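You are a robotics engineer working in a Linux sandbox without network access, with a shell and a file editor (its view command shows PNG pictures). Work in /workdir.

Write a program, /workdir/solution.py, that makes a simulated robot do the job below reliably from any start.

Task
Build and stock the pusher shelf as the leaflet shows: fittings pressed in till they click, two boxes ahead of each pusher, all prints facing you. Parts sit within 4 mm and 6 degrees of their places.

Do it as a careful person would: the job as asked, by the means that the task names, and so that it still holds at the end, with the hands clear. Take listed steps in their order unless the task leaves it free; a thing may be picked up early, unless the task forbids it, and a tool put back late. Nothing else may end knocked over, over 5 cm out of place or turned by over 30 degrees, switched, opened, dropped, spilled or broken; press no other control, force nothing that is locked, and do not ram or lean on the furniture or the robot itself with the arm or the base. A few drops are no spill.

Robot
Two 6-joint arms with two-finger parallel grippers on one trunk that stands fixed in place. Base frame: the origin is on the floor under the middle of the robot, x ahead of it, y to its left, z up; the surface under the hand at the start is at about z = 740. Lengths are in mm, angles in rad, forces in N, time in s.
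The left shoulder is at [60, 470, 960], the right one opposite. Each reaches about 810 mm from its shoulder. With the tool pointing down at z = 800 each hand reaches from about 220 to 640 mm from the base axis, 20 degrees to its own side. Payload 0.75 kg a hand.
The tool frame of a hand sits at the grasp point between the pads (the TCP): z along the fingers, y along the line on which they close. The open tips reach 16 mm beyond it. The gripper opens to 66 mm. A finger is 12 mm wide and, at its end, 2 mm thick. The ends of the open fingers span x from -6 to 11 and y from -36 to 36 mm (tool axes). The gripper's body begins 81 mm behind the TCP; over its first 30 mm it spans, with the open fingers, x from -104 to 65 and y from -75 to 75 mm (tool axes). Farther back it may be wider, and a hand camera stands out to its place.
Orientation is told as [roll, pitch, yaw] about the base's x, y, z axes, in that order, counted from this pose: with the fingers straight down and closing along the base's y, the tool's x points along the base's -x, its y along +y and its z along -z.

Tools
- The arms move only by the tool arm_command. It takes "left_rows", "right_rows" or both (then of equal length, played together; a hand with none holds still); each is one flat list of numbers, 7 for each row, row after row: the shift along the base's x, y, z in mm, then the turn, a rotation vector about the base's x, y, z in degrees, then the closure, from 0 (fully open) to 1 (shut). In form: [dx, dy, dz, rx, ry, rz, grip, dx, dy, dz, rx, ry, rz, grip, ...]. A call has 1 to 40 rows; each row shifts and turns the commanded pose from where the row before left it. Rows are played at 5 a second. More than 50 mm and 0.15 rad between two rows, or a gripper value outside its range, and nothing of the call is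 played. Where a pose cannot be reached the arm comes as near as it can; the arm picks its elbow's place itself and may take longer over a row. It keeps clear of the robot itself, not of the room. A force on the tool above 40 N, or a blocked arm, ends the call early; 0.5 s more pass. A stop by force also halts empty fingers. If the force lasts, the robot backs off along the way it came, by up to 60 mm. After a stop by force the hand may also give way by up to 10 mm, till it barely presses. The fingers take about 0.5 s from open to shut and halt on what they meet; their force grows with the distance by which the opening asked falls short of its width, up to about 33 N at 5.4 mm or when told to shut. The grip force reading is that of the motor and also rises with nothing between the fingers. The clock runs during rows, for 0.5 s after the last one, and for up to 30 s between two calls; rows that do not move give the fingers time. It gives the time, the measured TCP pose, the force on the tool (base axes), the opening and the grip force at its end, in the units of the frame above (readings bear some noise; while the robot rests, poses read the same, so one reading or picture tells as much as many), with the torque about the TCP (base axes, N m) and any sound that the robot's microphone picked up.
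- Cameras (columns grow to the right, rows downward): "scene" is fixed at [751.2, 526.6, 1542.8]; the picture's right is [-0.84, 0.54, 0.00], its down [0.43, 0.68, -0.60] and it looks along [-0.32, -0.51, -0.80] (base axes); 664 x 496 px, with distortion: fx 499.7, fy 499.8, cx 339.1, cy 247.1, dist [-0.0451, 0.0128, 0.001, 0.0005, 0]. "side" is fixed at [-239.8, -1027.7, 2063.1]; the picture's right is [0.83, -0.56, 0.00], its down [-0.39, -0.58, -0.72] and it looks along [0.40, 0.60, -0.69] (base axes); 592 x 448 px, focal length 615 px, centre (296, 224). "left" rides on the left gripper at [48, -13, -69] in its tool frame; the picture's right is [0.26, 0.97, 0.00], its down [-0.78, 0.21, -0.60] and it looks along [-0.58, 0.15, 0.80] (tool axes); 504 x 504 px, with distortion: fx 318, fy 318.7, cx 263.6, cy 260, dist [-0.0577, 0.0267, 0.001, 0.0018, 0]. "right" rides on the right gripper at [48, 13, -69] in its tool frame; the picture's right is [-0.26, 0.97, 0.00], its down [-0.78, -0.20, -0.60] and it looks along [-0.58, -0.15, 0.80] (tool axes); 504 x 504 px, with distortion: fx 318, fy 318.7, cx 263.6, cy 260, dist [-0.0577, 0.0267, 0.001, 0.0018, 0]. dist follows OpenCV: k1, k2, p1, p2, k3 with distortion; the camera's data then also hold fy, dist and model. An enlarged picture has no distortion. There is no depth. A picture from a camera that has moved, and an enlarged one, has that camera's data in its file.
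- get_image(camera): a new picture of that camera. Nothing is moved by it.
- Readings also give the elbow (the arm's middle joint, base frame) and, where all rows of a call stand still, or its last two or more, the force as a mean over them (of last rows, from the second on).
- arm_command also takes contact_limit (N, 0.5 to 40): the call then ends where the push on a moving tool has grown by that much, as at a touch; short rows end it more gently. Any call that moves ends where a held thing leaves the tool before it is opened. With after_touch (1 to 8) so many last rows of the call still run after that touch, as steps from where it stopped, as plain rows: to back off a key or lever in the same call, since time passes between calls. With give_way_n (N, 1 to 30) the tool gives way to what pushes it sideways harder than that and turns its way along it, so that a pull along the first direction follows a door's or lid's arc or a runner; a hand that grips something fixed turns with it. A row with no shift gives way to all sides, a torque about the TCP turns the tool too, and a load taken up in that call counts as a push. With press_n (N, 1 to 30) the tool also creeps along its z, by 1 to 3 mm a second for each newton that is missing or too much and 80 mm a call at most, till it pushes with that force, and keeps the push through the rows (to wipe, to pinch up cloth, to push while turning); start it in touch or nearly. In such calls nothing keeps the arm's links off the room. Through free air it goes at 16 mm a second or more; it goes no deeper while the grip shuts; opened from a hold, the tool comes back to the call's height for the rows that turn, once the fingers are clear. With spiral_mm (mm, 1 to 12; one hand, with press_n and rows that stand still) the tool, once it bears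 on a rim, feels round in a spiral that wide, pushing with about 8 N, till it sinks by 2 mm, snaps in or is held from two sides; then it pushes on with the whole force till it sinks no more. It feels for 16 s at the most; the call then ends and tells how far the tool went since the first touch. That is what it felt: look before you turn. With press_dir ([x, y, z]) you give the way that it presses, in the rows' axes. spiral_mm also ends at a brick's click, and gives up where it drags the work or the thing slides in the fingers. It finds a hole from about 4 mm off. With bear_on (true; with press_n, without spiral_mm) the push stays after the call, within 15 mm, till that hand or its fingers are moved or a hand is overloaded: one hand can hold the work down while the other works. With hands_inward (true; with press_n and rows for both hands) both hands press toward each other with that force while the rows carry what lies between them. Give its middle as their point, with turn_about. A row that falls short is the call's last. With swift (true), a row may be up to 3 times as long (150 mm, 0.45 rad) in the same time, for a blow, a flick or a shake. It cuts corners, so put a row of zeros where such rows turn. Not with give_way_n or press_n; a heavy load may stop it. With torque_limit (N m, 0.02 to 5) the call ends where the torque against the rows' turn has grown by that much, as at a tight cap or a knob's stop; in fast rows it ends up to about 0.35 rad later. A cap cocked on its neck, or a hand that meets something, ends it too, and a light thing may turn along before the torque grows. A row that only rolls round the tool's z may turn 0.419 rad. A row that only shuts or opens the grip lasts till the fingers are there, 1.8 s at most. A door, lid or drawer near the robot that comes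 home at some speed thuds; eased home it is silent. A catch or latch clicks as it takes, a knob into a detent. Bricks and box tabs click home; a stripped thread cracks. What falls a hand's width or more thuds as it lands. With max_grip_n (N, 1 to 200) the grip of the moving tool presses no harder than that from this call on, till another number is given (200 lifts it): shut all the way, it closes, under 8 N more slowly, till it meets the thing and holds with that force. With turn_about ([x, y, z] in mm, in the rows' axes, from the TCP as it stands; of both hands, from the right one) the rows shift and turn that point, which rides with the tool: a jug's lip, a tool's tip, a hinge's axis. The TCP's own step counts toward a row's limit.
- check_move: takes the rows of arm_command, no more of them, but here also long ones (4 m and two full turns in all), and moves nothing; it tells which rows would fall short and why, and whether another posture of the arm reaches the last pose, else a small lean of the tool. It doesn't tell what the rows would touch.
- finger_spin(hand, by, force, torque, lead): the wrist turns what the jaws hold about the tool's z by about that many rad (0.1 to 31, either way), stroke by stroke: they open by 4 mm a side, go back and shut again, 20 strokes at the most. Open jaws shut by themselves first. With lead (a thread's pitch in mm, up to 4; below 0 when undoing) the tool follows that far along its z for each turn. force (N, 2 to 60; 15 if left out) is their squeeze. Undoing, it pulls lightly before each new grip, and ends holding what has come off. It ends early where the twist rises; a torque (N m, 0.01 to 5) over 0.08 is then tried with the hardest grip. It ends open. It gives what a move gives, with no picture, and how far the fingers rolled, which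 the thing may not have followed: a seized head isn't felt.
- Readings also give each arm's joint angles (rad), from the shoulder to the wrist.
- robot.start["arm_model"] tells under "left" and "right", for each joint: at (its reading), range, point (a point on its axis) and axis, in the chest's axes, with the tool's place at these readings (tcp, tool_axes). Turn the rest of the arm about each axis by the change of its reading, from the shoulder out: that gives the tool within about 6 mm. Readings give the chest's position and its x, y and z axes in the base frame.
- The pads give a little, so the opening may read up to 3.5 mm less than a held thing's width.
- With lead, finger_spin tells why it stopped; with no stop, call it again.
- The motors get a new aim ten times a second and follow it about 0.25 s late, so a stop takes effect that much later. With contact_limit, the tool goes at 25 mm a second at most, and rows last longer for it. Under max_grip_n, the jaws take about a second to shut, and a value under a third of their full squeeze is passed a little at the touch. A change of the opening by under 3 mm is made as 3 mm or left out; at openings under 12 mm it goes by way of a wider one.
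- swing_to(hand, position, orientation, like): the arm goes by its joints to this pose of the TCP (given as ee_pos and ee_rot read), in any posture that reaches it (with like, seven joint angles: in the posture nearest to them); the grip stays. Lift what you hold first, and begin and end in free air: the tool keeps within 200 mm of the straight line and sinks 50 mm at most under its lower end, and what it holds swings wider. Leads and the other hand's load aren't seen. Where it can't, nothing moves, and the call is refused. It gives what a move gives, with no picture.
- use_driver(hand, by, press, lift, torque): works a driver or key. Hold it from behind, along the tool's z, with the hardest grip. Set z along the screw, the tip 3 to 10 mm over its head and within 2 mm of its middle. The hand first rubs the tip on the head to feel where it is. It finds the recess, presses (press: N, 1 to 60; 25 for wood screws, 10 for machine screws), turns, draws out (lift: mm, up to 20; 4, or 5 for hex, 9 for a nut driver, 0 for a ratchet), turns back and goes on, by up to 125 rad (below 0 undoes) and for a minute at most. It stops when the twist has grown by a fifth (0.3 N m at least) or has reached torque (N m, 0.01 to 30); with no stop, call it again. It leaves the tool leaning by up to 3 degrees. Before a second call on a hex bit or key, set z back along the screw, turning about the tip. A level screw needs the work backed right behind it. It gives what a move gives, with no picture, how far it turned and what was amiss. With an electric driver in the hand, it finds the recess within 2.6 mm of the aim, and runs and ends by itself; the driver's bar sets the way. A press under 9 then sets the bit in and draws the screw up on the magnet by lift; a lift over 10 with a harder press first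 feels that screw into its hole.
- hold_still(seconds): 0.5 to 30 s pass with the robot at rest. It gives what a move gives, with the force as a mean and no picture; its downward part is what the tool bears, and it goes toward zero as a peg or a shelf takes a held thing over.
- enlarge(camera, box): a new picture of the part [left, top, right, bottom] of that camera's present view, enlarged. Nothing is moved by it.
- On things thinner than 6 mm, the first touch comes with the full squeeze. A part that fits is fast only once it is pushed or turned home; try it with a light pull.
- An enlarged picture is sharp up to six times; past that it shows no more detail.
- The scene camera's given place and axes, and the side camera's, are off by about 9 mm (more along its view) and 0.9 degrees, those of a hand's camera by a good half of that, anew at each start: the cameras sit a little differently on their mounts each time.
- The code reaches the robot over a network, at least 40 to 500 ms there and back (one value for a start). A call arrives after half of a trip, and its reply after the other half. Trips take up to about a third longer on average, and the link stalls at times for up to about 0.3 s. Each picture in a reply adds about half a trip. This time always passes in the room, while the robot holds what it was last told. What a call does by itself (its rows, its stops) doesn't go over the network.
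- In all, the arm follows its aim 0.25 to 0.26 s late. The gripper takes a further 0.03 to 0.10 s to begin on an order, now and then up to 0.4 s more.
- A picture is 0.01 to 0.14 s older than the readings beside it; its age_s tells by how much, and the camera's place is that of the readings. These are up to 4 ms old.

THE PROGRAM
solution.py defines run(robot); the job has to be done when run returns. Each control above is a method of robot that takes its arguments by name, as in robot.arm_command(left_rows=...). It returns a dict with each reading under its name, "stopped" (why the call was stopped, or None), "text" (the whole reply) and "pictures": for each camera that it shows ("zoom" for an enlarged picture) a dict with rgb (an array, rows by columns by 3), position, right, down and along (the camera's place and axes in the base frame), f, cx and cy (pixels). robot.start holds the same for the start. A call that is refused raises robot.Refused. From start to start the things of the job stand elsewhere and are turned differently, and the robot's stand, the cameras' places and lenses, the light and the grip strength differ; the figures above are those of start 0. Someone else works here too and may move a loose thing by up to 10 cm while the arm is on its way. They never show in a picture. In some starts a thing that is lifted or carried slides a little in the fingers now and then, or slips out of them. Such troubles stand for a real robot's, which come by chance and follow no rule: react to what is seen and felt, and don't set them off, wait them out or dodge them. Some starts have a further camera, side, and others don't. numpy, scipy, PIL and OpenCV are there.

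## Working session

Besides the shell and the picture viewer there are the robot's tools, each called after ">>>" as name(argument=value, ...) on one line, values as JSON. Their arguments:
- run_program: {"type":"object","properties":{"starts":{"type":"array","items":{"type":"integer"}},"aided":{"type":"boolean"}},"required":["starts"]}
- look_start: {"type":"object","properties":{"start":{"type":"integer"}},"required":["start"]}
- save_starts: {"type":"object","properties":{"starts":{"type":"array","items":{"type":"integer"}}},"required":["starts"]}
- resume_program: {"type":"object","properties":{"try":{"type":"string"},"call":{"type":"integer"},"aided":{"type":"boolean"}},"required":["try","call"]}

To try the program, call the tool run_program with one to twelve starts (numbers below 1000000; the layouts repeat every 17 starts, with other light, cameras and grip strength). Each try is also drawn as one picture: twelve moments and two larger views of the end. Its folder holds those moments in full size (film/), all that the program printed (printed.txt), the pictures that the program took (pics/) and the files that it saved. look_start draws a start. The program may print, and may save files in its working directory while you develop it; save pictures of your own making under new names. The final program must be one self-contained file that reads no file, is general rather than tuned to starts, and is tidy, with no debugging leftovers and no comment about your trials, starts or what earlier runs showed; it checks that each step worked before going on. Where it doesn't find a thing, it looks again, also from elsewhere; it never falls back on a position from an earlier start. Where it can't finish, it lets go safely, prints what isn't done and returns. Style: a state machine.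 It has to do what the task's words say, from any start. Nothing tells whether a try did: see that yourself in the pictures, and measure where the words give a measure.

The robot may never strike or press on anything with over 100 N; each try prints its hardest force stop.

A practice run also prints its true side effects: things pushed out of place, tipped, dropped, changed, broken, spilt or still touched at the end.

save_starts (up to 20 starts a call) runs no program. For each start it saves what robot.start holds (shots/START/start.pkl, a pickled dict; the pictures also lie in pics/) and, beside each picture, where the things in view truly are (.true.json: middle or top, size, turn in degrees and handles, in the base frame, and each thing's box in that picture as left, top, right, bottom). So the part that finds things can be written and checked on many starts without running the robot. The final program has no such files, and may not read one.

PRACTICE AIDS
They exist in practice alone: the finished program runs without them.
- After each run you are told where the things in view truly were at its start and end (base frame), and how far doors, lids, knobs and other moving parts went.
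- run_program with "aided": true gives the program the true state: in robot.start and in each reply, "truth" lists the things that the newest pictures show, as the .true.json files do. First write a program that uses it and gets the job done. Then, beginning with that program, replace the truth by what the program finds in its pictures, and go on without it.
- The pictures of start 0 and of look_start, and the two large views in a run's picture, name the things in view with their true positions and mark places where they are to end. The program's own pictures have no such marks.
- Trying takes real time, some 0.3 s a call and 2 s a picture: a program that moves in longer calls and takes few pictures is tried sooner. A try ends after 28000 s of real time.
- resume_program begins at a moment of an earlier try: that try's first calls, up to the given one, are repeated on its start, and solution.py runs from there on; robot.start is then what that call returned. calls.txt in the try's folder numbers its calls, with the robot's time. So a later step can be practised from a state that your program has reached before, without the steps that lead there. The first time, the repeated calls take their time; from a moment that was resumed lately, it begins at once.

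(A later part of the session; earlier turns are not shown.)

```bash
            self.follow([self.joints + change], 8.0)

    def push(self, force, point=TIP):
        """Leans on a point with this much more downward force, giving each joint its share."""
        torques = jacobian(self.side, self.joints, point)[Z] * -force / 1000
        self.send(self.rows([self.joints, self.joints + torques / self.STIFFNESS], 4.0))

    def open_to(self, width):
        closure = float(np.clip(1 - width / FULL_OPENING, 0, 1))
        if closure != self.closure:
            self.closure = closure
            self.send([np.zeros(6)])

    def take(self, thing, grip):
        """Shuts the fingers on a thing, which they centre and square up between them."""
        self.open_to(0)
        seen = difference(invert(grip.pose) @ shift(*apply(grip.pose, TIP)),
                          invert(self.tool) @ thing.pose @ shift(*apply(grip.pose, TIP)))
        self.load = Load(thing, grip, shift(*TIP) @ twist(seen * [1, 0, 1, 0, 1, 0]) @ shift(*-TIP) @ invert(grip.pose))
        if not self.holding:
            raise Trouble(f"the {self.side} hand has missed the {thing.kind}")

    def let_go(self, play):
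        self.load = None
        self.open_to(self.width + play)
'''
s=s.replace('''class Link:''','''Load = namedtuple("Load", "thing grip pose")
LEVER = np.array([1, 1, 1, 200, 200, 200])


class Link:''')
open('src/d_arm.py','w').write(s)
EOF
cat > src/e_plan.py <<'EOF'


# ---------------------------------------------------------------------------------------------- planning

BUILDER, HELPER = "right", "left"
OTHER = {"left": "right", "right": "left"}
HOME = {side: solve_joints(side, shift(330, 400 * SIGN[side], 1040) @ TOOL_DOWN) for side in SIGN}
FACING_ROBOT = -90 * DEG
UNFIT = -1000.0

Leg = namedtuple("Leg", "side grip target")
Plan = namedtuple("Plan", "score thing step legs")


def raised(side, tool, height):
    """A tool pose lifted, and drawn toward the shoulder as far as the arm's length demands."""
    wrist = apply(tool, (0, 0, -HAND_LENGTH)) + (0, 0, height) - SHOULDER[side]
    excess = np.maximum(norm(wrist[..., :2]) - np.sqrt(590.0 ** 2 - wrist[..., Z] ** 2), 0)
    return shift(*np.moveaxis(-excess[..., None] * unit(wrist[..., :2]), -1, 0), height) @ tool


def levelled(tools):
    """Tool poses rolled about the fingertips until these are at one height, and kept above the table."""
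    roll = np.arctan(tools[..., Z, Y] / np.minimum(tools[..., Z, Z], -1e-6))
    tips = tools @ shift(*TIP) @ turn(X, -roll)
    return shift(z=np.maximum(TABLE - 1 - tips[..., Z, 3] + 4.8 * abs(tips[..., Z, X]), 0)) @ tips @ shift(*-TIP)


def one_grip(family, index):
    return family._replace(pose=family.pose[index], merit=family.merit[index])


class World:
    """Where everything is, and what the arms can do among it."""

    def __init__(self, arms):
        self.arms = arms
        self.deck = self.stand = None
        self.things = []
        self.seats = {}
        self.bounds = np.array([[200.0, -520.0], [850.0, 580.0]])
        self.random = np.random.default_rng(0)

    @property
    def loose(self):
        """The parts that are still to be built in and that no hand holds."""
        held = [arm.load.thing for arm in self.arms.values() if arm.load]
        wanted = {step.kind for step in STEPS}
        return [thing for thing in self.things if thing.kind in wanted and thing not in (*self.seats, *held)]

    def carry_seated(self):
        for thing, seat in self.seats.items():
            thing.pose = self.deck.pose @ seat

    def obstacles(self, *left_out):
        """The things, and what may stand beyond them to either side."""
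        held = [arm.load.thing for arm in self.arms.values() if arm.load]
        (_, right), (_, left) = self.bounds
        beyond = blocks(BLACK, (200, 1000, right - 400, right - 45, TABLE, TABLE + 90),
                        (200, 1000, left + 45, left + 400, TABLE, TABLE + 40))
        return join([thing.hull for thing in self.things if thing not in (*left_out, *held)]) + beyond

    # -- single poses and ways between them

    def rate(self, side, ways, opening, obstacles, touched=None):
        """How good each way (a row of tool poses) is: the room around the hand, in the joints, and little lean."""
        joints = solve_joints(side, ways)
        room = joint_room(joints).min(1)
        scores = np.full(len(ways), UNFIT)
        fit_ones = np.flatnonzero((room > 0) & (ways[:, :, Z, Z].max(1) < -0.6))
        body = arm_blocks(side, joints[fit_ones], opening)
        gap = body.gap(obstacles, 8).min(1, initial=8)
        clear = (gap > 0.5) & (HAND.at(ways[fit_ones]).gap(TABLE_TOP + self.deck.hull, 6).min(1, initial=6) > 5)
        if touched:
            clear &= body.gap(touched, 2).min(1, initial=2) > 1
        lean = np.arccos(-ways[fit_ones, -1, Z, Z].clip(-1, 1))
        scores[fit_ones] = np.where(clear, 4 * np.sqrt(abs(gap)) + 20 * np.minimum(room[fit_ones], 0.3) - 7 * lean, UNFIT)
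        return scores

    def route(self, arm, goal):
        """Joint angles that lead the arm clear of everything to its goal, or None."""
        side, start = arm.side, arm.joints
        obstacles = self.obstacles() + TABLE_TOP + self.arms[OTHER[side]].blocks().grown(20)
        ends = arm.blocks(np.array([start, goal])).gap(obstacles, 25)
        lifted = [[solve_joints(side, raised(side, tool_pose(side, end), height)) for height in (0, 40, 90, 150)]
                  for end in (start, goal)]
        ways = [[start, first, last, goal] for first, last in itertools.product(*lifted)]
        ways += [[start, first, via, last, goal] for first, last in itertools.product(lifted[0][1:], lifted[1][1:])
                 for via in (HOME[side], (HOME[side] + (first + last) / 2) / 2)]
        for way in sorted(ways, key=lambda way: norm(np.diff(way, axis=0) * [3, 3, 3, 1, 1, 0.5]).sum()):
            joints = np.concatenate([np.linspace(a, b, int(abs(b - a).max() / 0.03) + 2) for a, b in zip(way, way[1:])])
            tips = apply(tool_pose(side, joints), TIP)
            needed = np.minimum(18, np.minimum(ends[0] - 3 + 0.25 * norm(tips - tips[0]), ends[1] - 3 + 0.25 * norm(tips - tips[-1])))
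            if joint_room(np.array(way[1:-1])).min() > -0.15 and (arm.blocks(joints).gap(obstacles, 20) >= needed).all():
                return [b for a, b in zip(way, way[1:]) if abs(b - a).max() > 1e-4] or [goal]
        return None

    def viewpoint(self, arm, target, azimuth, elevation, distance, roll=0.0, points=None, also=None):
        """Joint angles from which the hand's camera sees the target about as asked, and sees these points."""
        tried = np.array(list(itertools.product((0, -15, 15, -30, 30, -50, 50), (0, -10, 10, -20, 20), (0, -50, 50, 110), (0, -35, 35))))
        azimuths, elevations, distances, rolls = (tried + (azimuth, elevation, distance, roll)).T
        cameras = (shift(*target) @ turn(Z, azimuths * DEG) @ turn(Y, elevations * DEG) @ shift(x=-distances)
                   @ turn(X, rolls * DEG) @ turn(Y, -18 * DEG) @ make_pose([[0, 0, 1], [1, 0, 0], [0, 1, 0]], (0, 0, 0)))
        joints = solve_joints(arm.side, cameras @ invert(arm.mount))
        costs = norm(tried * [1, 1.3, 0.25, 0.6])
        also = also or join([])
        obstacles = self.obstacles() + TABLE_TOP + also.grown(15)
        best, least = None, np.inf
        for k in (k for k in np.argsort(costs) if joint_room(joints[k]) > 0.08):
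            if costs[k] >= least:
                break
            if arm.blocks(joints[k]).gap(obstacles, 31) > 30:
                hidden = 0
                if points is not None:
                    rays = points - cameras[k, :3, 3]
                    scene = join([thing.parts for thing in self.things]) + also
                    hidden = (scene.trace(cameras[k, :3, 3], unit(rays))[0] < norm(rays) - 3).mean()
                if costs[k] + 120 * hidden < least:
                    best, least = joints[k], costs[k] + 120 * hidden
        return best

    def touch(self, thing, point):
        """The best pose for the shut fingertips to press on a point of a thing."""
        place = apply(thing.pose, point)
        toward = np.arctan2(*(place - SHOULDER[BUILDER])[1::-1])
        way, lean, spin = np.array(list(itertools.product((0, -30, 30), range(0, 46, 5), range(0, 360, 20)))).T * DEG
        tips = turn(Z, toward + way) @ turn(Y, -lean) @ turn(Z, spin) @ TOOL_DOWN
        tools = shift(*place[:2], place[Z] + 4.8 * abs(tips[:, Z, X])) @ tips @ shift(*-TIP)
        under = copy.copy(thing)
        under.pose = shift(z=-4) @ thing.pose
        scores = self.rate(BUILDER, np.stack([shift(z=30) @ tools, tools], 1), 0, self.obstacles(thing, self.deck), under.hull)
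        scores -= 8 * lean + 0.5 * abs(solve_joints(BUILDER, tools)[:, 5] - self.arms[BUILDER].joints[5])
        if scores.max() < UNFIT / 2:
            raise Trouble(f"the {thing.kind} cannot be reached to press it")
        return tools[scores.argmax()]

    # -- grips

    def pick_scores(self, side, thing, pose, wanted=None):
        """For each family of grips, how well each (wanted) one takes the thing at this pose."""
        scores, obstacles = [], self.obstacles(thing)
        for k, family in enumerate(GRIPS[thing.kind]):
            tools = pose @ family.pose
            chosen = (abs(tools[:, Z, Y]) < 0.2) & (tools[:, Z, Z] < -0.6) & (True if wanted is None else wanted[k] > UNFIT / 2)
            ways = shift(z=np.array([50, 22, 0])) @ levelled(tools[chosen])[:, None]
            scores.append(np.full(len(tools), UNFIT))
            scores[k][chosen] = family.merit[chosen] + self.rate(side, ways, family.opening, obstacles, thing.shape.hull.at(pose))
        return scores

    def seat_scores(self, thing, step, flip):
        """The same for bringing the thing to its seat."""
        poses = self.deck.pose @ way_in(step) @ turn(Z, flip)
        lane = [other for other, seat in self.seats.items() if step.kind in BOX_LOOKS and abs(seat[X, 3] - step.seat[X, 3]) < 5]
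        obstacles = self.obstacles(thing, self.deck, *lane)
        scores = [np.full(len(family.pose), UNFIT) for family in GRIPS[thing.kind]]
        for k, family in enumerate(GRIPS[thing.kind][:2 if thing.kind == "track" else 1]):
            scores[k] = family.merit + self.rate(BUILDER, poses @ family.pose[:, None], family.width + 7, obstacles)
        return scores

    @staticmethod
    def best_grip(thing, *score_lists):
        sums = [sum(scores) for scores in zip(*score_lists)]
        k = int(np.argmax([scores.max() for scores in sums]))
        return sums[k].max(), one_grip(GRIPS[thing.kind][k], sums[k].argmax())

    @staticmethod
    def good_grips(thing, scores, count):
        ranked = sorted(((score, k, i) for k, family in enumerate(scores) for i, score in enumerate(family)
                         if score > UNFIT / 2), reverse=True)
        return [(score, one_grip(GRIPS[thing.kind][k], i)) for score, k, i in ranked[:count]]

    # -- whole transfers

    def spots(self, thing, keep_out, order):
        """Free places on the table where the thing could lie as it does now, the best by an order first."""
        places = self.random.uniform([*self.bounds[0], -np.pi], [*self.bounds[1], np.pi], (5000, 3))
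        rest = max(thing.shape.rests, key=lambda rest: rest[Z, :3] @ thing.pose[Z, :3])
        poses = on_table(*places.T) @ rest
        hulls = thing.shape.hull.at(poses)
        corners = np.array([apply(poses, corner)[:, :2] for corner in thing.shape.hull.corners().reshape(-1, 3)])
        inside = ((corners >= self.bounds[0]) & (corners <= self.bounds[1])).all((0, 2))
        gap = hulls.gap(self.obstacles(thing) + keep_out, 45)
        costs = order(places[:, :2]) - 2 * gap
        return [poses[k] for k in np.argsort(costs) if inside[k] and gap[k] > 18]

    def plan_by_table(self, thing, picks, seats, keep_out=None):
        """Puts the thing down where the builder can take it for its seat; without seats, just out of the way."""
        best = Plan(UNFIT, thing, None, [])
        for side in (side for side in SIGN if max(map(np.max, picks[side])) > UNFIT / 2):
            taker = BUILDER if seats else side

            def order(places):
                return (sum(np.maximum(norm(places - SHOULDER[hand][:2]), 520) for hand in (side, taker))
                        + 0.2 * norm(places - thing.pose[:2, 3]))

            tested = 0
            for pose in self.spots(thing, keep_out or join([]), order)[:250]:
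                score, grip = self.best_grip(thing, picks[side], self.pick_scores(side, thing, pose, picks[side]))
                if seats and score > best.score:
                    score = min(score, max(self.best_grip(thing, seat, self.pick_scores(taker, thing, pose, seat))[0] for seat in seats))
                if score > best.score:
                    best = Plan(score, thing, None, [Leg(side, grip, pose)])
                tested += best.score > UNFIT / 2
                if tested > 60:
                    break
        return best

    def meeting(self, thing, grips):
        """The best pose in the air for the thing to pass between hands with these grips, and its score."""
        left, right = (grips[side].pose[:3, Z] for side in ("left", "right"))
        down, across = unit(left + right), unit(right - left)
        upright = make_pose([np.cross(across, -down), across, -down], (0, 0, 0))
        middle = np.mean([apply(grip.pose, TIP) for grip in grips.values()], 0)
        x, y, yaw, pitch, roll = np.array(list(itertools.product(
            (380, 470), (-40, 40), (-0.7, -0.35, 0, 0.35, 0.7), (0, -0.35, -0.7), (-0.4, 0, 0.4)))).T
        poses = shift(x, y, TABLE + 190) @ turn(Z, yaw) @ turn(Y, pitch) @ turn(X, roll) @ upright @ shift(*-middle)
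        joints = {side: solve_joints(side, (poses @ grip.pose)[:, None] @ shift(z=np.array([0, -70]))) for side, grip in grips.items()}
        room = np.minimum(*(joint_room(way).min(1) for way in joints.values()))
        for k in (k for k in np.argsort(-room)[:6] if room[k] > 0.05):
            bodies = [arm_blocks(side, joints[side][k, 0], grips[side].opening) for side in SIGN]
            if (bodies[0].gap(bodies[1], 8) > 7
                    and (bodies[0] + bodies[1] + thing.shape.hull.at(poses[k])).gap(self.obstacles(thing), 26) > 25):
                return 20 * min(room[k], 0.3), poses[k]
        return UNFIT, None

    def handovers(self, thing, giver, held, taken):
        """Ways to pass the thing from one of the held grips to one of the taken ones: score, both grips, pose."""
        pairs = []
        for (first, give), (second, take) in itertools.product(held, taken):
            if -0.5 < give.pose[:3, Z] @ take.pose[:3, Z] < 0.62 and norm(apply(give.pose, TIP) - apply(take.pose, TIP)) > 25:
                pairs.append((first + second, give, take))
        found = []
        for score, give, take in sorted(pairs, key=lambda pair: -pair[0])[:400]:
            hands = [(fingers(grip.opening) + HAND).at(grip.pose) for grip in (give, take)]
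            gap = hands[0].gap(hands[1], 25)
            if gap > 10:
                room, pose = self.meeting(thing, {giver: give, OTHER[giver]: take})
                if pose is not None:
                    found.append((score + room + 0.3 * gap - 13.5, give, take, pose))
                if len(found) > 12:
                    break
        return found

    def plan_by_hand(self, thing, step, picks, seat, flip):
        """Passes the thing from the helper to the builder; if need be from the builder to the helper first."""
        target = step.seat @ turn(Z, flip)
        finals = self.good_grips(thing, seat, 40)
        plans = [Plan(score, thing, step, [Leg(HELPER, give, pose), Leg(BUILDER, take, target)]) for score, give, take, pose
                 in self.handovers(thing, HELPER, self.good_grips(thing, picks[HELPER], 80), finals)]
        if not plans and max(map(np.max, picks[BUILDER])) > UNFIT / 2:
            every = self.good_grips(thing, [family.merit + self.random.uniform(8, 14, len(family.merit))
                                            for family in GRIPS[thing.kind]], 400)
            for score, middle, take, second in self.handovers(thing, HELPER, every, finals[:10]):
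                plans += [Plan(min(score, other) - 5, thing, step,
                               [Leg(BUILDER, give, first), Leg(HELPER, middle, second), Leg(BUILDER, take, target)])
                          for other, give, _, first in self.handovers(thing, BUILDER, self.good_grips(thing, picks[BUILDER], 40), [(12, middle)])]
        return max(plans, key=lambda plan: plan.score, default=Plan(UNFIT, thing, step, []))

    def plan_part(self, steps, things, direct_only=False):
        """The best plan to bring one of the things toward the seat of one of the steps."""
        flips = (0, np.pi) if things[0].kind in REVERSIBLE else (0,)
        seats = [(step, flip, self.seat_scores(things[0], step, flip)) for step in steps for flip in flips]
        seats = [entry for entry in seats if max(map(np.max, entry[2])) > UNFIT / 2]
        picks = {thing: {side: self.pick_scores(side, thing, thing.pose) for side in SIGN} for thing in things}
        plans = [Plan(UNFIT, None, None, [])]
        for thing, (step, flip, seat) in itertools.product(things, seats):
            score, grip = self.best_grip(thing, picks[thing][BUILDER], seat)
            plans.append(Plan(score, thing, step, [Leg(BUILDER, grip, step.seat @ turn(Z, flip))]))
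        for thing in sorted(things, key=lambda thing: -max(map(np.max, picks[thing][HELPER] + picks[thing][BUILDER]))):
            if direct_only or not seats or max(plan.score for plan in plans) > 14:
                break
            first = [entry for entry in seats if entry[0] is seats[0][0]]
            if thing.pose[Z, Z] > 0.9 and thing.kind not in IN_STAND:
                plan = self.plan_by_table(thing, picks[thing], [seat for _, _, seat in first])
                plans.append(plan._replace(score=plan.score - 4 - 10 * thing.moves))
            if max(plan.score for plan in plans) < 14:
                for step, flip, seat in first:
                    plan = self.plan_by_hand(thing, step, picks[thing], seat, flip)
                    plans.append(plan._replace(score=plan.score - 4))
        best = max(plans, key=lambda plan: plan.score)
        return best if best.score > UNFIT / 2 else None

    # -- the deck's place

    @staticmethod
    def stretch(deck_poses):
        """How far the builder has to reach for the far side of the deck."""
        return norm(apply(deck_poses, (DIVIDER_X[0], -10, 0))[..., :2] - SHOULDER[BUILDER][:2])

    @property
    def deck_is_placed(self):
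        return (self.stretch(self.deck.pose) < 655 and abs(wrap(yaw_of(self.deck.pose) - FACING_ROBOT)) < 4 * DEG
                and self.deck.hull.gap(self.stand.hull, 20) > 8)

    def deck_way(self):
        """Poses that slide and turn the deck to a place within reach; for each, the things in its way."""
        (x, y), yaw = self.deck.pose[:2, 3], yaw_of(self.deck.pose)
        angle = wrap(FACING_ROBOT - yaw)
        hull = self.deck.shape.hull
        fixed = join([thing.hull for thing in self.things if thing.kind in ("stand", "leaflet")])
        loose = [thing for thing in self.loose if thing.kind not in IN_STAND]
        grid = np.array(list(itertools.product(np.arange(380, 660, 12.0), np.arange(-240, 140, 15.0))))
        goals = on_table(*grid.T, FACING_ROBOT)
        ends = grid[(self.stretch(goals) < 642) & (hull.at(goals).gap(fixed, 25) > 22)]
        pivots = np.array([[x, y]])
        if abs(angle) > 12 * DEG:
            turning = hull.at(on_table(grid[:, :1], grid[:, 1:], yaw + np.linspace(0, angle, 9))).gap(fixed, 30).min(1)
            pivots = np.concatenate([pivots, grid[turning > min(12, turning.max() - 2)]])

        def way(pivot, end):
            marks = np.array([(x, y, yaw), (*pivot, yaw), (*pivot, yaw + angle), (*end, yaw + angle)])
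            marks = marks[[0, 3]] if len(pivots) == 1 else marks
            return on_table(*np.concatenate([marks[:1]] + [np.linspace(a, b, int(norm((b - a) * [1, 1, 145]) / 12) + 2)[1:]
                                                            for a, b in zip(marks, marks[1:])]).T)

        def length(pivot, end):
            return norm(pivot - (x, y)) + norm(end - pivot) + 0.8 * max(self.stretch(on_table(*end, FACING_ROBOT)), 600)

        options = [(pivot, end) for pivot in pivots for end in sorted(ends, key=lambda end: length(pivot, end))[:60 // len(pivots) + 2]]
        best, least = None, np.inf
        for pivot, end in sorted(options, key=lambda option: length(*option))[:300]:
            poses = way(pivot, end)
            swept = hull.at(poses)
            gaps = swept.gap(fixed, 8)
            if length(pivot, end) < least and gaps.min() >= min(7, gaps[0] - 1):
                gaps = np.array([swept.gap(thing.hull, 14) for thing in loose])
                blocked = gaps < np.minimum(13, gaps[:, :1] - 1)
                cost = length(pivot, end) + sum((50 if thing.kind == "track" else 110) * row.any() for thing, row in zip(loose, blocked))
                if cost < least:
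                    best, least = (poses, [[loose[i] for i in np.flatnonzero(column)] for column in blocked.T]), cost
        if best is None:
            raise Trouble("there is no room to bring the deck within reach")
        return best

    def plan_stroke(self, poses):
        """The hand and grip that take the deck farthest along these poses, and the poses that they manage."""
        family, = GRIPS["deck"]
        riders = join([thing.shape.hull.at(seat) for thing, seat in self.seats.items()])
        usable = np.flatnonzero((fingers(family.opening) + HAND).at(family.pose).gap(riders, 3) > 2)
        ways = poses @ family.pose[usable, None]
        obstacles, plans = self.obstacles(self.deck, *self.seats), []
        for side in SIGN:
            counts = np.cumprod(joint_room(solve_joints(side, ways)) > 0.05, 1).sum(1)
            scores = 14 * counts / len(poses) + family.merit[usable] * 1.5
            for k in (k for k in np.argsort(-scores)[:25] if counts[k] >= min(4, len(poses))):
                way = np.concatenate([shift(z=40) @ ways[k, :1], ways[k, :counts[k]]])
                score = scores[k] + 0.5 * self.rate(side, way[None], family.opening, obstacles)[0]
                plans.append(Plan(score, self.deck, None, [Leg(side, one_grip(family, usable[k]), poses[:counts[k]])]))
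        return max((plan for plan in plans if plan.score > UNFIT / 4), key=lambda plan: plan.score, default=None)

    def plan_deck(self, track_steps):
        """What to do next to get the deck to its place: slide it, or clear its way."""
        poses, blockers = self.deck_way()
        free = next((k for k, things in enumerate(blockers) if things), len(poses))
        in_the_way = list(dict.fromkeys(thing for things in blockers for thing in things))
        tracks = [thing for thing in in_the_way if thing.kind == "track"]
        plan = tracks and self.plan_part(track_steps, tracks, direct_only=True)
        if plan and plan.score > 16:
            return plan
        if free == len(poses) or (free > 4 and in_the_way[0] in tracks):
            return self.plan_stroke(poses[:free])
        swept = join([self.deck.hull.at(pose @ invert(self.deck.pose)).grown(8) for pose in (*poses[::2], poses[-1])])
        for thing in in_the_way:
            plan = self.plan_by_table(thing, {side: self.pick_scores(side, thing, thing.pose) for side in SIGN}, None, swept)
            if plan.score > UNFIT / 2:
                return plan
        return self.plan_stroke(poses[:free]) if free > 2 else None
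EOF
python3 - <<'EOF'
s=open('/workdir/src/b_shapes.py').read()
s=s.replace('''        self.kind, self.shape, self.pose = kind, SHAPES[kind], pose
''','''        self.kind, self.shape, self.pose = kind, SHAPES[kind], pose
        self.moves = 0
''')
open('/workdir/src/b_shapes.py','w').write(s)
s=open('/workdir/src/a_geometry.py').read()
s=s.replace("JOINT_LOW = np.array([-2.0, -1.7, 0.5,","JOINT_LOW = np.array([-2.0, -1.7, 0.58,")
open('/workdir/src/a_geometry.py','w').write(s)
EOF
cat > dev/tplan.py <<'EOF'
exec(open('/workdir/dev/lib.py').read())
class DArm:
    def __init__(s,side): s.side=side;s.load=None;s.joints=HOME[side];s.width=66;s.mount=Arm(None,side).mount
    blocks=Arm.blocks
def world(st):
    w=World({s:DArm(s) for s in SIGN});T=[t for t in map(true_thing,truths(st))]
    f=[t for t in T if t.kind=='fence'][0];w.stand=Thing('stand',f.pose@invert(IN_STAND['fence']));w.deck=[t for t in T if t.kind=='deck'][0]
    T+=[w.stand,Thing('flag',w.stand.pose@IN_STAND['flag'])]
    c=np.concatenate([t.hull.corners().reshape(-1,3) for t in T])[:,:2];w.bounds=np.array([c.min(0),c.max(0)])
    T.append(Thing('leaflet',on_table(max(w.stand.pose[0,3]+35+330,w.deck.hull.corners()[...,0].max()+60),w.deck.pose[1,3],-np.pi/2)));w.things=T
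    for k in BOX_LOOKS:
        if sum(t.kind==k for t in T)<2: print('missing',k)
    return w
def lean(T): return round(np.arccos(-T[2,2].clip(-1,1))/DEG)
def simulate(st):
    w=world(st);todo=list(STEPS);out=[];t0=time.time()
    for it in range(45):
        if not todo: break
        steps=[s for s in todo if s.stage==todo[0].stage];things=[t for t in w.loose if t.kind==steps[0].kind]
        if not things: todo=todo[len(steps):];continue
        try: p=w.plan_part(steps,things) if w.deck_is_placed else w.plan_deck([s for s in todo if s.kind=='track'])
        except Trouble as e: out.append(str(e));break
        if not p: out.append('FAIL '+(steps[0].name if w.deck_is_placed else 'deck'));break
        L=p.legs
        if p.thing is w.deck:
            out.append('DECK%s(%d,%d,%d)'%(L[0].side[0],*L[0].target[-1][:2,3],yaw_of(L[0].target[-1])/DEG));w.deck.pose=L[0].target[-1];w.carry_seated()
        elif p.step is None: out.append('%s>%s%d'%(p.thing.kind[:2],L[0].side[0],p.score));p.thing.pose=L[0].target;p.thing.moves+=1
        else:
            out.append('%s%s%d/%d'%(p.thing.kind[:2],'H'*(len(L)-1)+('p' if p.thing.kind=='track' and L[-1].grip.width<9 else ''),p.score,lean(w.deck.pose@L[-1].target@L[-1].grip.pose)))
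            for o,seat in w.seats.items():
                if o.kind==p.thing.kind and o.kind in BOX_LOOKS: w.seats[o]=shift(y=28)@seat
            w.seats[p.thing]=L[-1].target;w.carry_seated();todo.remove(p.step)
            if p.thing.kind=='track':
                try: out[-1]+='t%d'%lean(w.touch(p.thing,(0,0,9.4)))
                except Trouble: out[-1]+='NOTOUCH'
    print(st,'%.0fs'%(time.time()-t0),*out,flush=True)
if __name__=='__main__':
    for st in eval(sys.argv[1]): simulate(st)
EOF
timeout 500 python3 dev/tplan.py "range(3)"
```

```text
Traceback (most recent call last):
  File "/workdir/dev/tplan.py", line 38, in <module>
    for st in eval(sys.argv[1]): simulate(st)
                                 ~~~~~~~~^^^^
  File "/workdir/dev/tplan.py", line 21, in simulate
    try: p=w.plan_part(steps,things) if w.deck_is_placed else w.plan_deck([s for s in todo if s.kind=='track'])
                                                              ~~~~~~~~~~~^^^^^^^^^^^^^^^^^^^^^^^^^^^^^^^^^^^^^^
  File "/workdir/src/e_plan.py", line 357, in plan_deck
    plan = tracks and self.plan_part(track_steps, tracks, direct_only=True)
                      ~~~~~~~~~~~~~~^^^^^^^^^^^^^^^^^^^^^^^^^^^^^^^^^^^^^^^
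  File "/workdir/src/e_plan.py", line 262, in plan_part
    seats = [(step, flip, self.seat_scores(things[0], step, flip)) for step in steps for flip in flips]
                          ~~~~~~~~~~~~~~~~^^^^^^^^^^^^^^^^^^^^^^^
  File "/workdir/src/e_plan.py", line 157, in seat_scores
    scores[k] = family.merit + self.rate(BUILDER, poses @ family.pose[:, None], family.width + 7, obstacles)
                               ~~~~~~~~~^^^^^^^^^^^^^^^^^^^^^^^^^^^^^^^^^^^^^^^^^^^^^^^^^^^^^^^^^^^^^^^^^^^^
  File "/workdir/src/e_plan.py", line 72, in rate
    gap = body.gap(obstacles, 8).min(1, initial=8)
          ~~~~~~~~^^^^^^^^^^^^^^
  File "/workdir/src/b_shapes.py", line 32, in gap
    theirs = np.broadcast_to(others.poses, stack + others.poses.shape[-3:]).reshape((len(mine), -1, 4, 4))
ValueError: cannot reshape array of size 0 into shape (0,newaxis,4,4)
```

```bash
cd /workdir; ls -la . src dev; wc src/*
```

```text
.:
total 64
drwxr-xr-x 10 agent agent  4096 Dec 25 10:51 .
drwxr-xr-x 22 root  root   4096 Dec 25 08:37 ..
drwxr-xr-x  2 agent agent  4096 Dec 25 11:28 dev
drwxr-xr-x  2 agent agent  4096 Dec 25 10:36 lib
-rwxr-xr-x  1 agent agent   207 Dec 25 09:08 mk.sh
drwxr-xr-x  2 agent agent  4096 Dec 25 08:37 pics
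drwxr-xr-x 51 agent agent  4096 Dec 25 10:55 runs
drwxr-xr-x 19 agent agent  4096 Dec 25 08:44 shots
-rw-r--r--  1 agent agent 11595 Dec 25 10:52 solution.py
drwxr-xr-x  2 agent agent  4096 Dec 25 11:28 src
drwxr-xr-x  3 agent agent  4096 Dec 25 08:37 start0
drwxr-xr-x  2 agent agent  4096 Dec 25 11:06 tmp

dev:
total 52
drwxr-xr-x  2 agent agent 4096 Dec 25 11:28 .
drwxr-xr-x 10 agent agent 4096 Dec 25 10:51 ..
-rw-r--r--  1 agent agent 1562 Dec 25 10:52 collect.py
-rw-r--r--  1 agent agent 3943 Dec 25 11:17 lib.py
-rw-r--r--  1 agent agent  761 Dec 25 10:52 log.py
-rw-r--r--  1 agent agent  825 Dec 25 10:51 t1.py
-rw-r--r--  1 agent agent 1513 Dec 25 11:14 t2.py
-rw-r--r--  1 agent agent 1034 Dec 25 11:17 t3.py
-rw-r--r--  1 agent agent 1320 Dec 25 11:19 t4.py
-rw-r--r--  1 agent agent  963 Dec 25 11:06 t5.py
-rw-r--r--  1 agent agent 1920 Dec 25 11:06 t6.py
-rw-r--r--  1 agent agent 1793 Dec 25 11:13 t7.py
-rw-r--r--  1 agent agent 2485 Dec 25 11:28 tplan.py

src:
total 88
drwxr-xr-x  2 agent agent  4096 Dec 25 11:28 .
drwxr-xr-x 10 agent agent  4096 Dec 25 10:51 ..
-rw-r--r--  1 agent agent  5765 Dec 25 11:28 a_geometry.py
-rw-r--r--  1 agent agent 15400 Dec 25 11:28 b_shapes.py
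-rw-r--r--  1 agent agent 21954 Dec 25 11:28 c_vision.py
-rw-r--r--  1 agent agent  7249 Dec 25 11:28 d_arm.py
-rw-r--r--  1 agent agent 22292 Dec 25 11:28 e_plan.py
  151   795  5765 src/a_geometry.py
  290  1942 15400 src/b_shapes.py
  389  2678 21954 src/c_vision.py
  154   807  7249 src/d_arm.py
  367  2669 22292 src/e_plan.py
 1351  8891 72660 total
```

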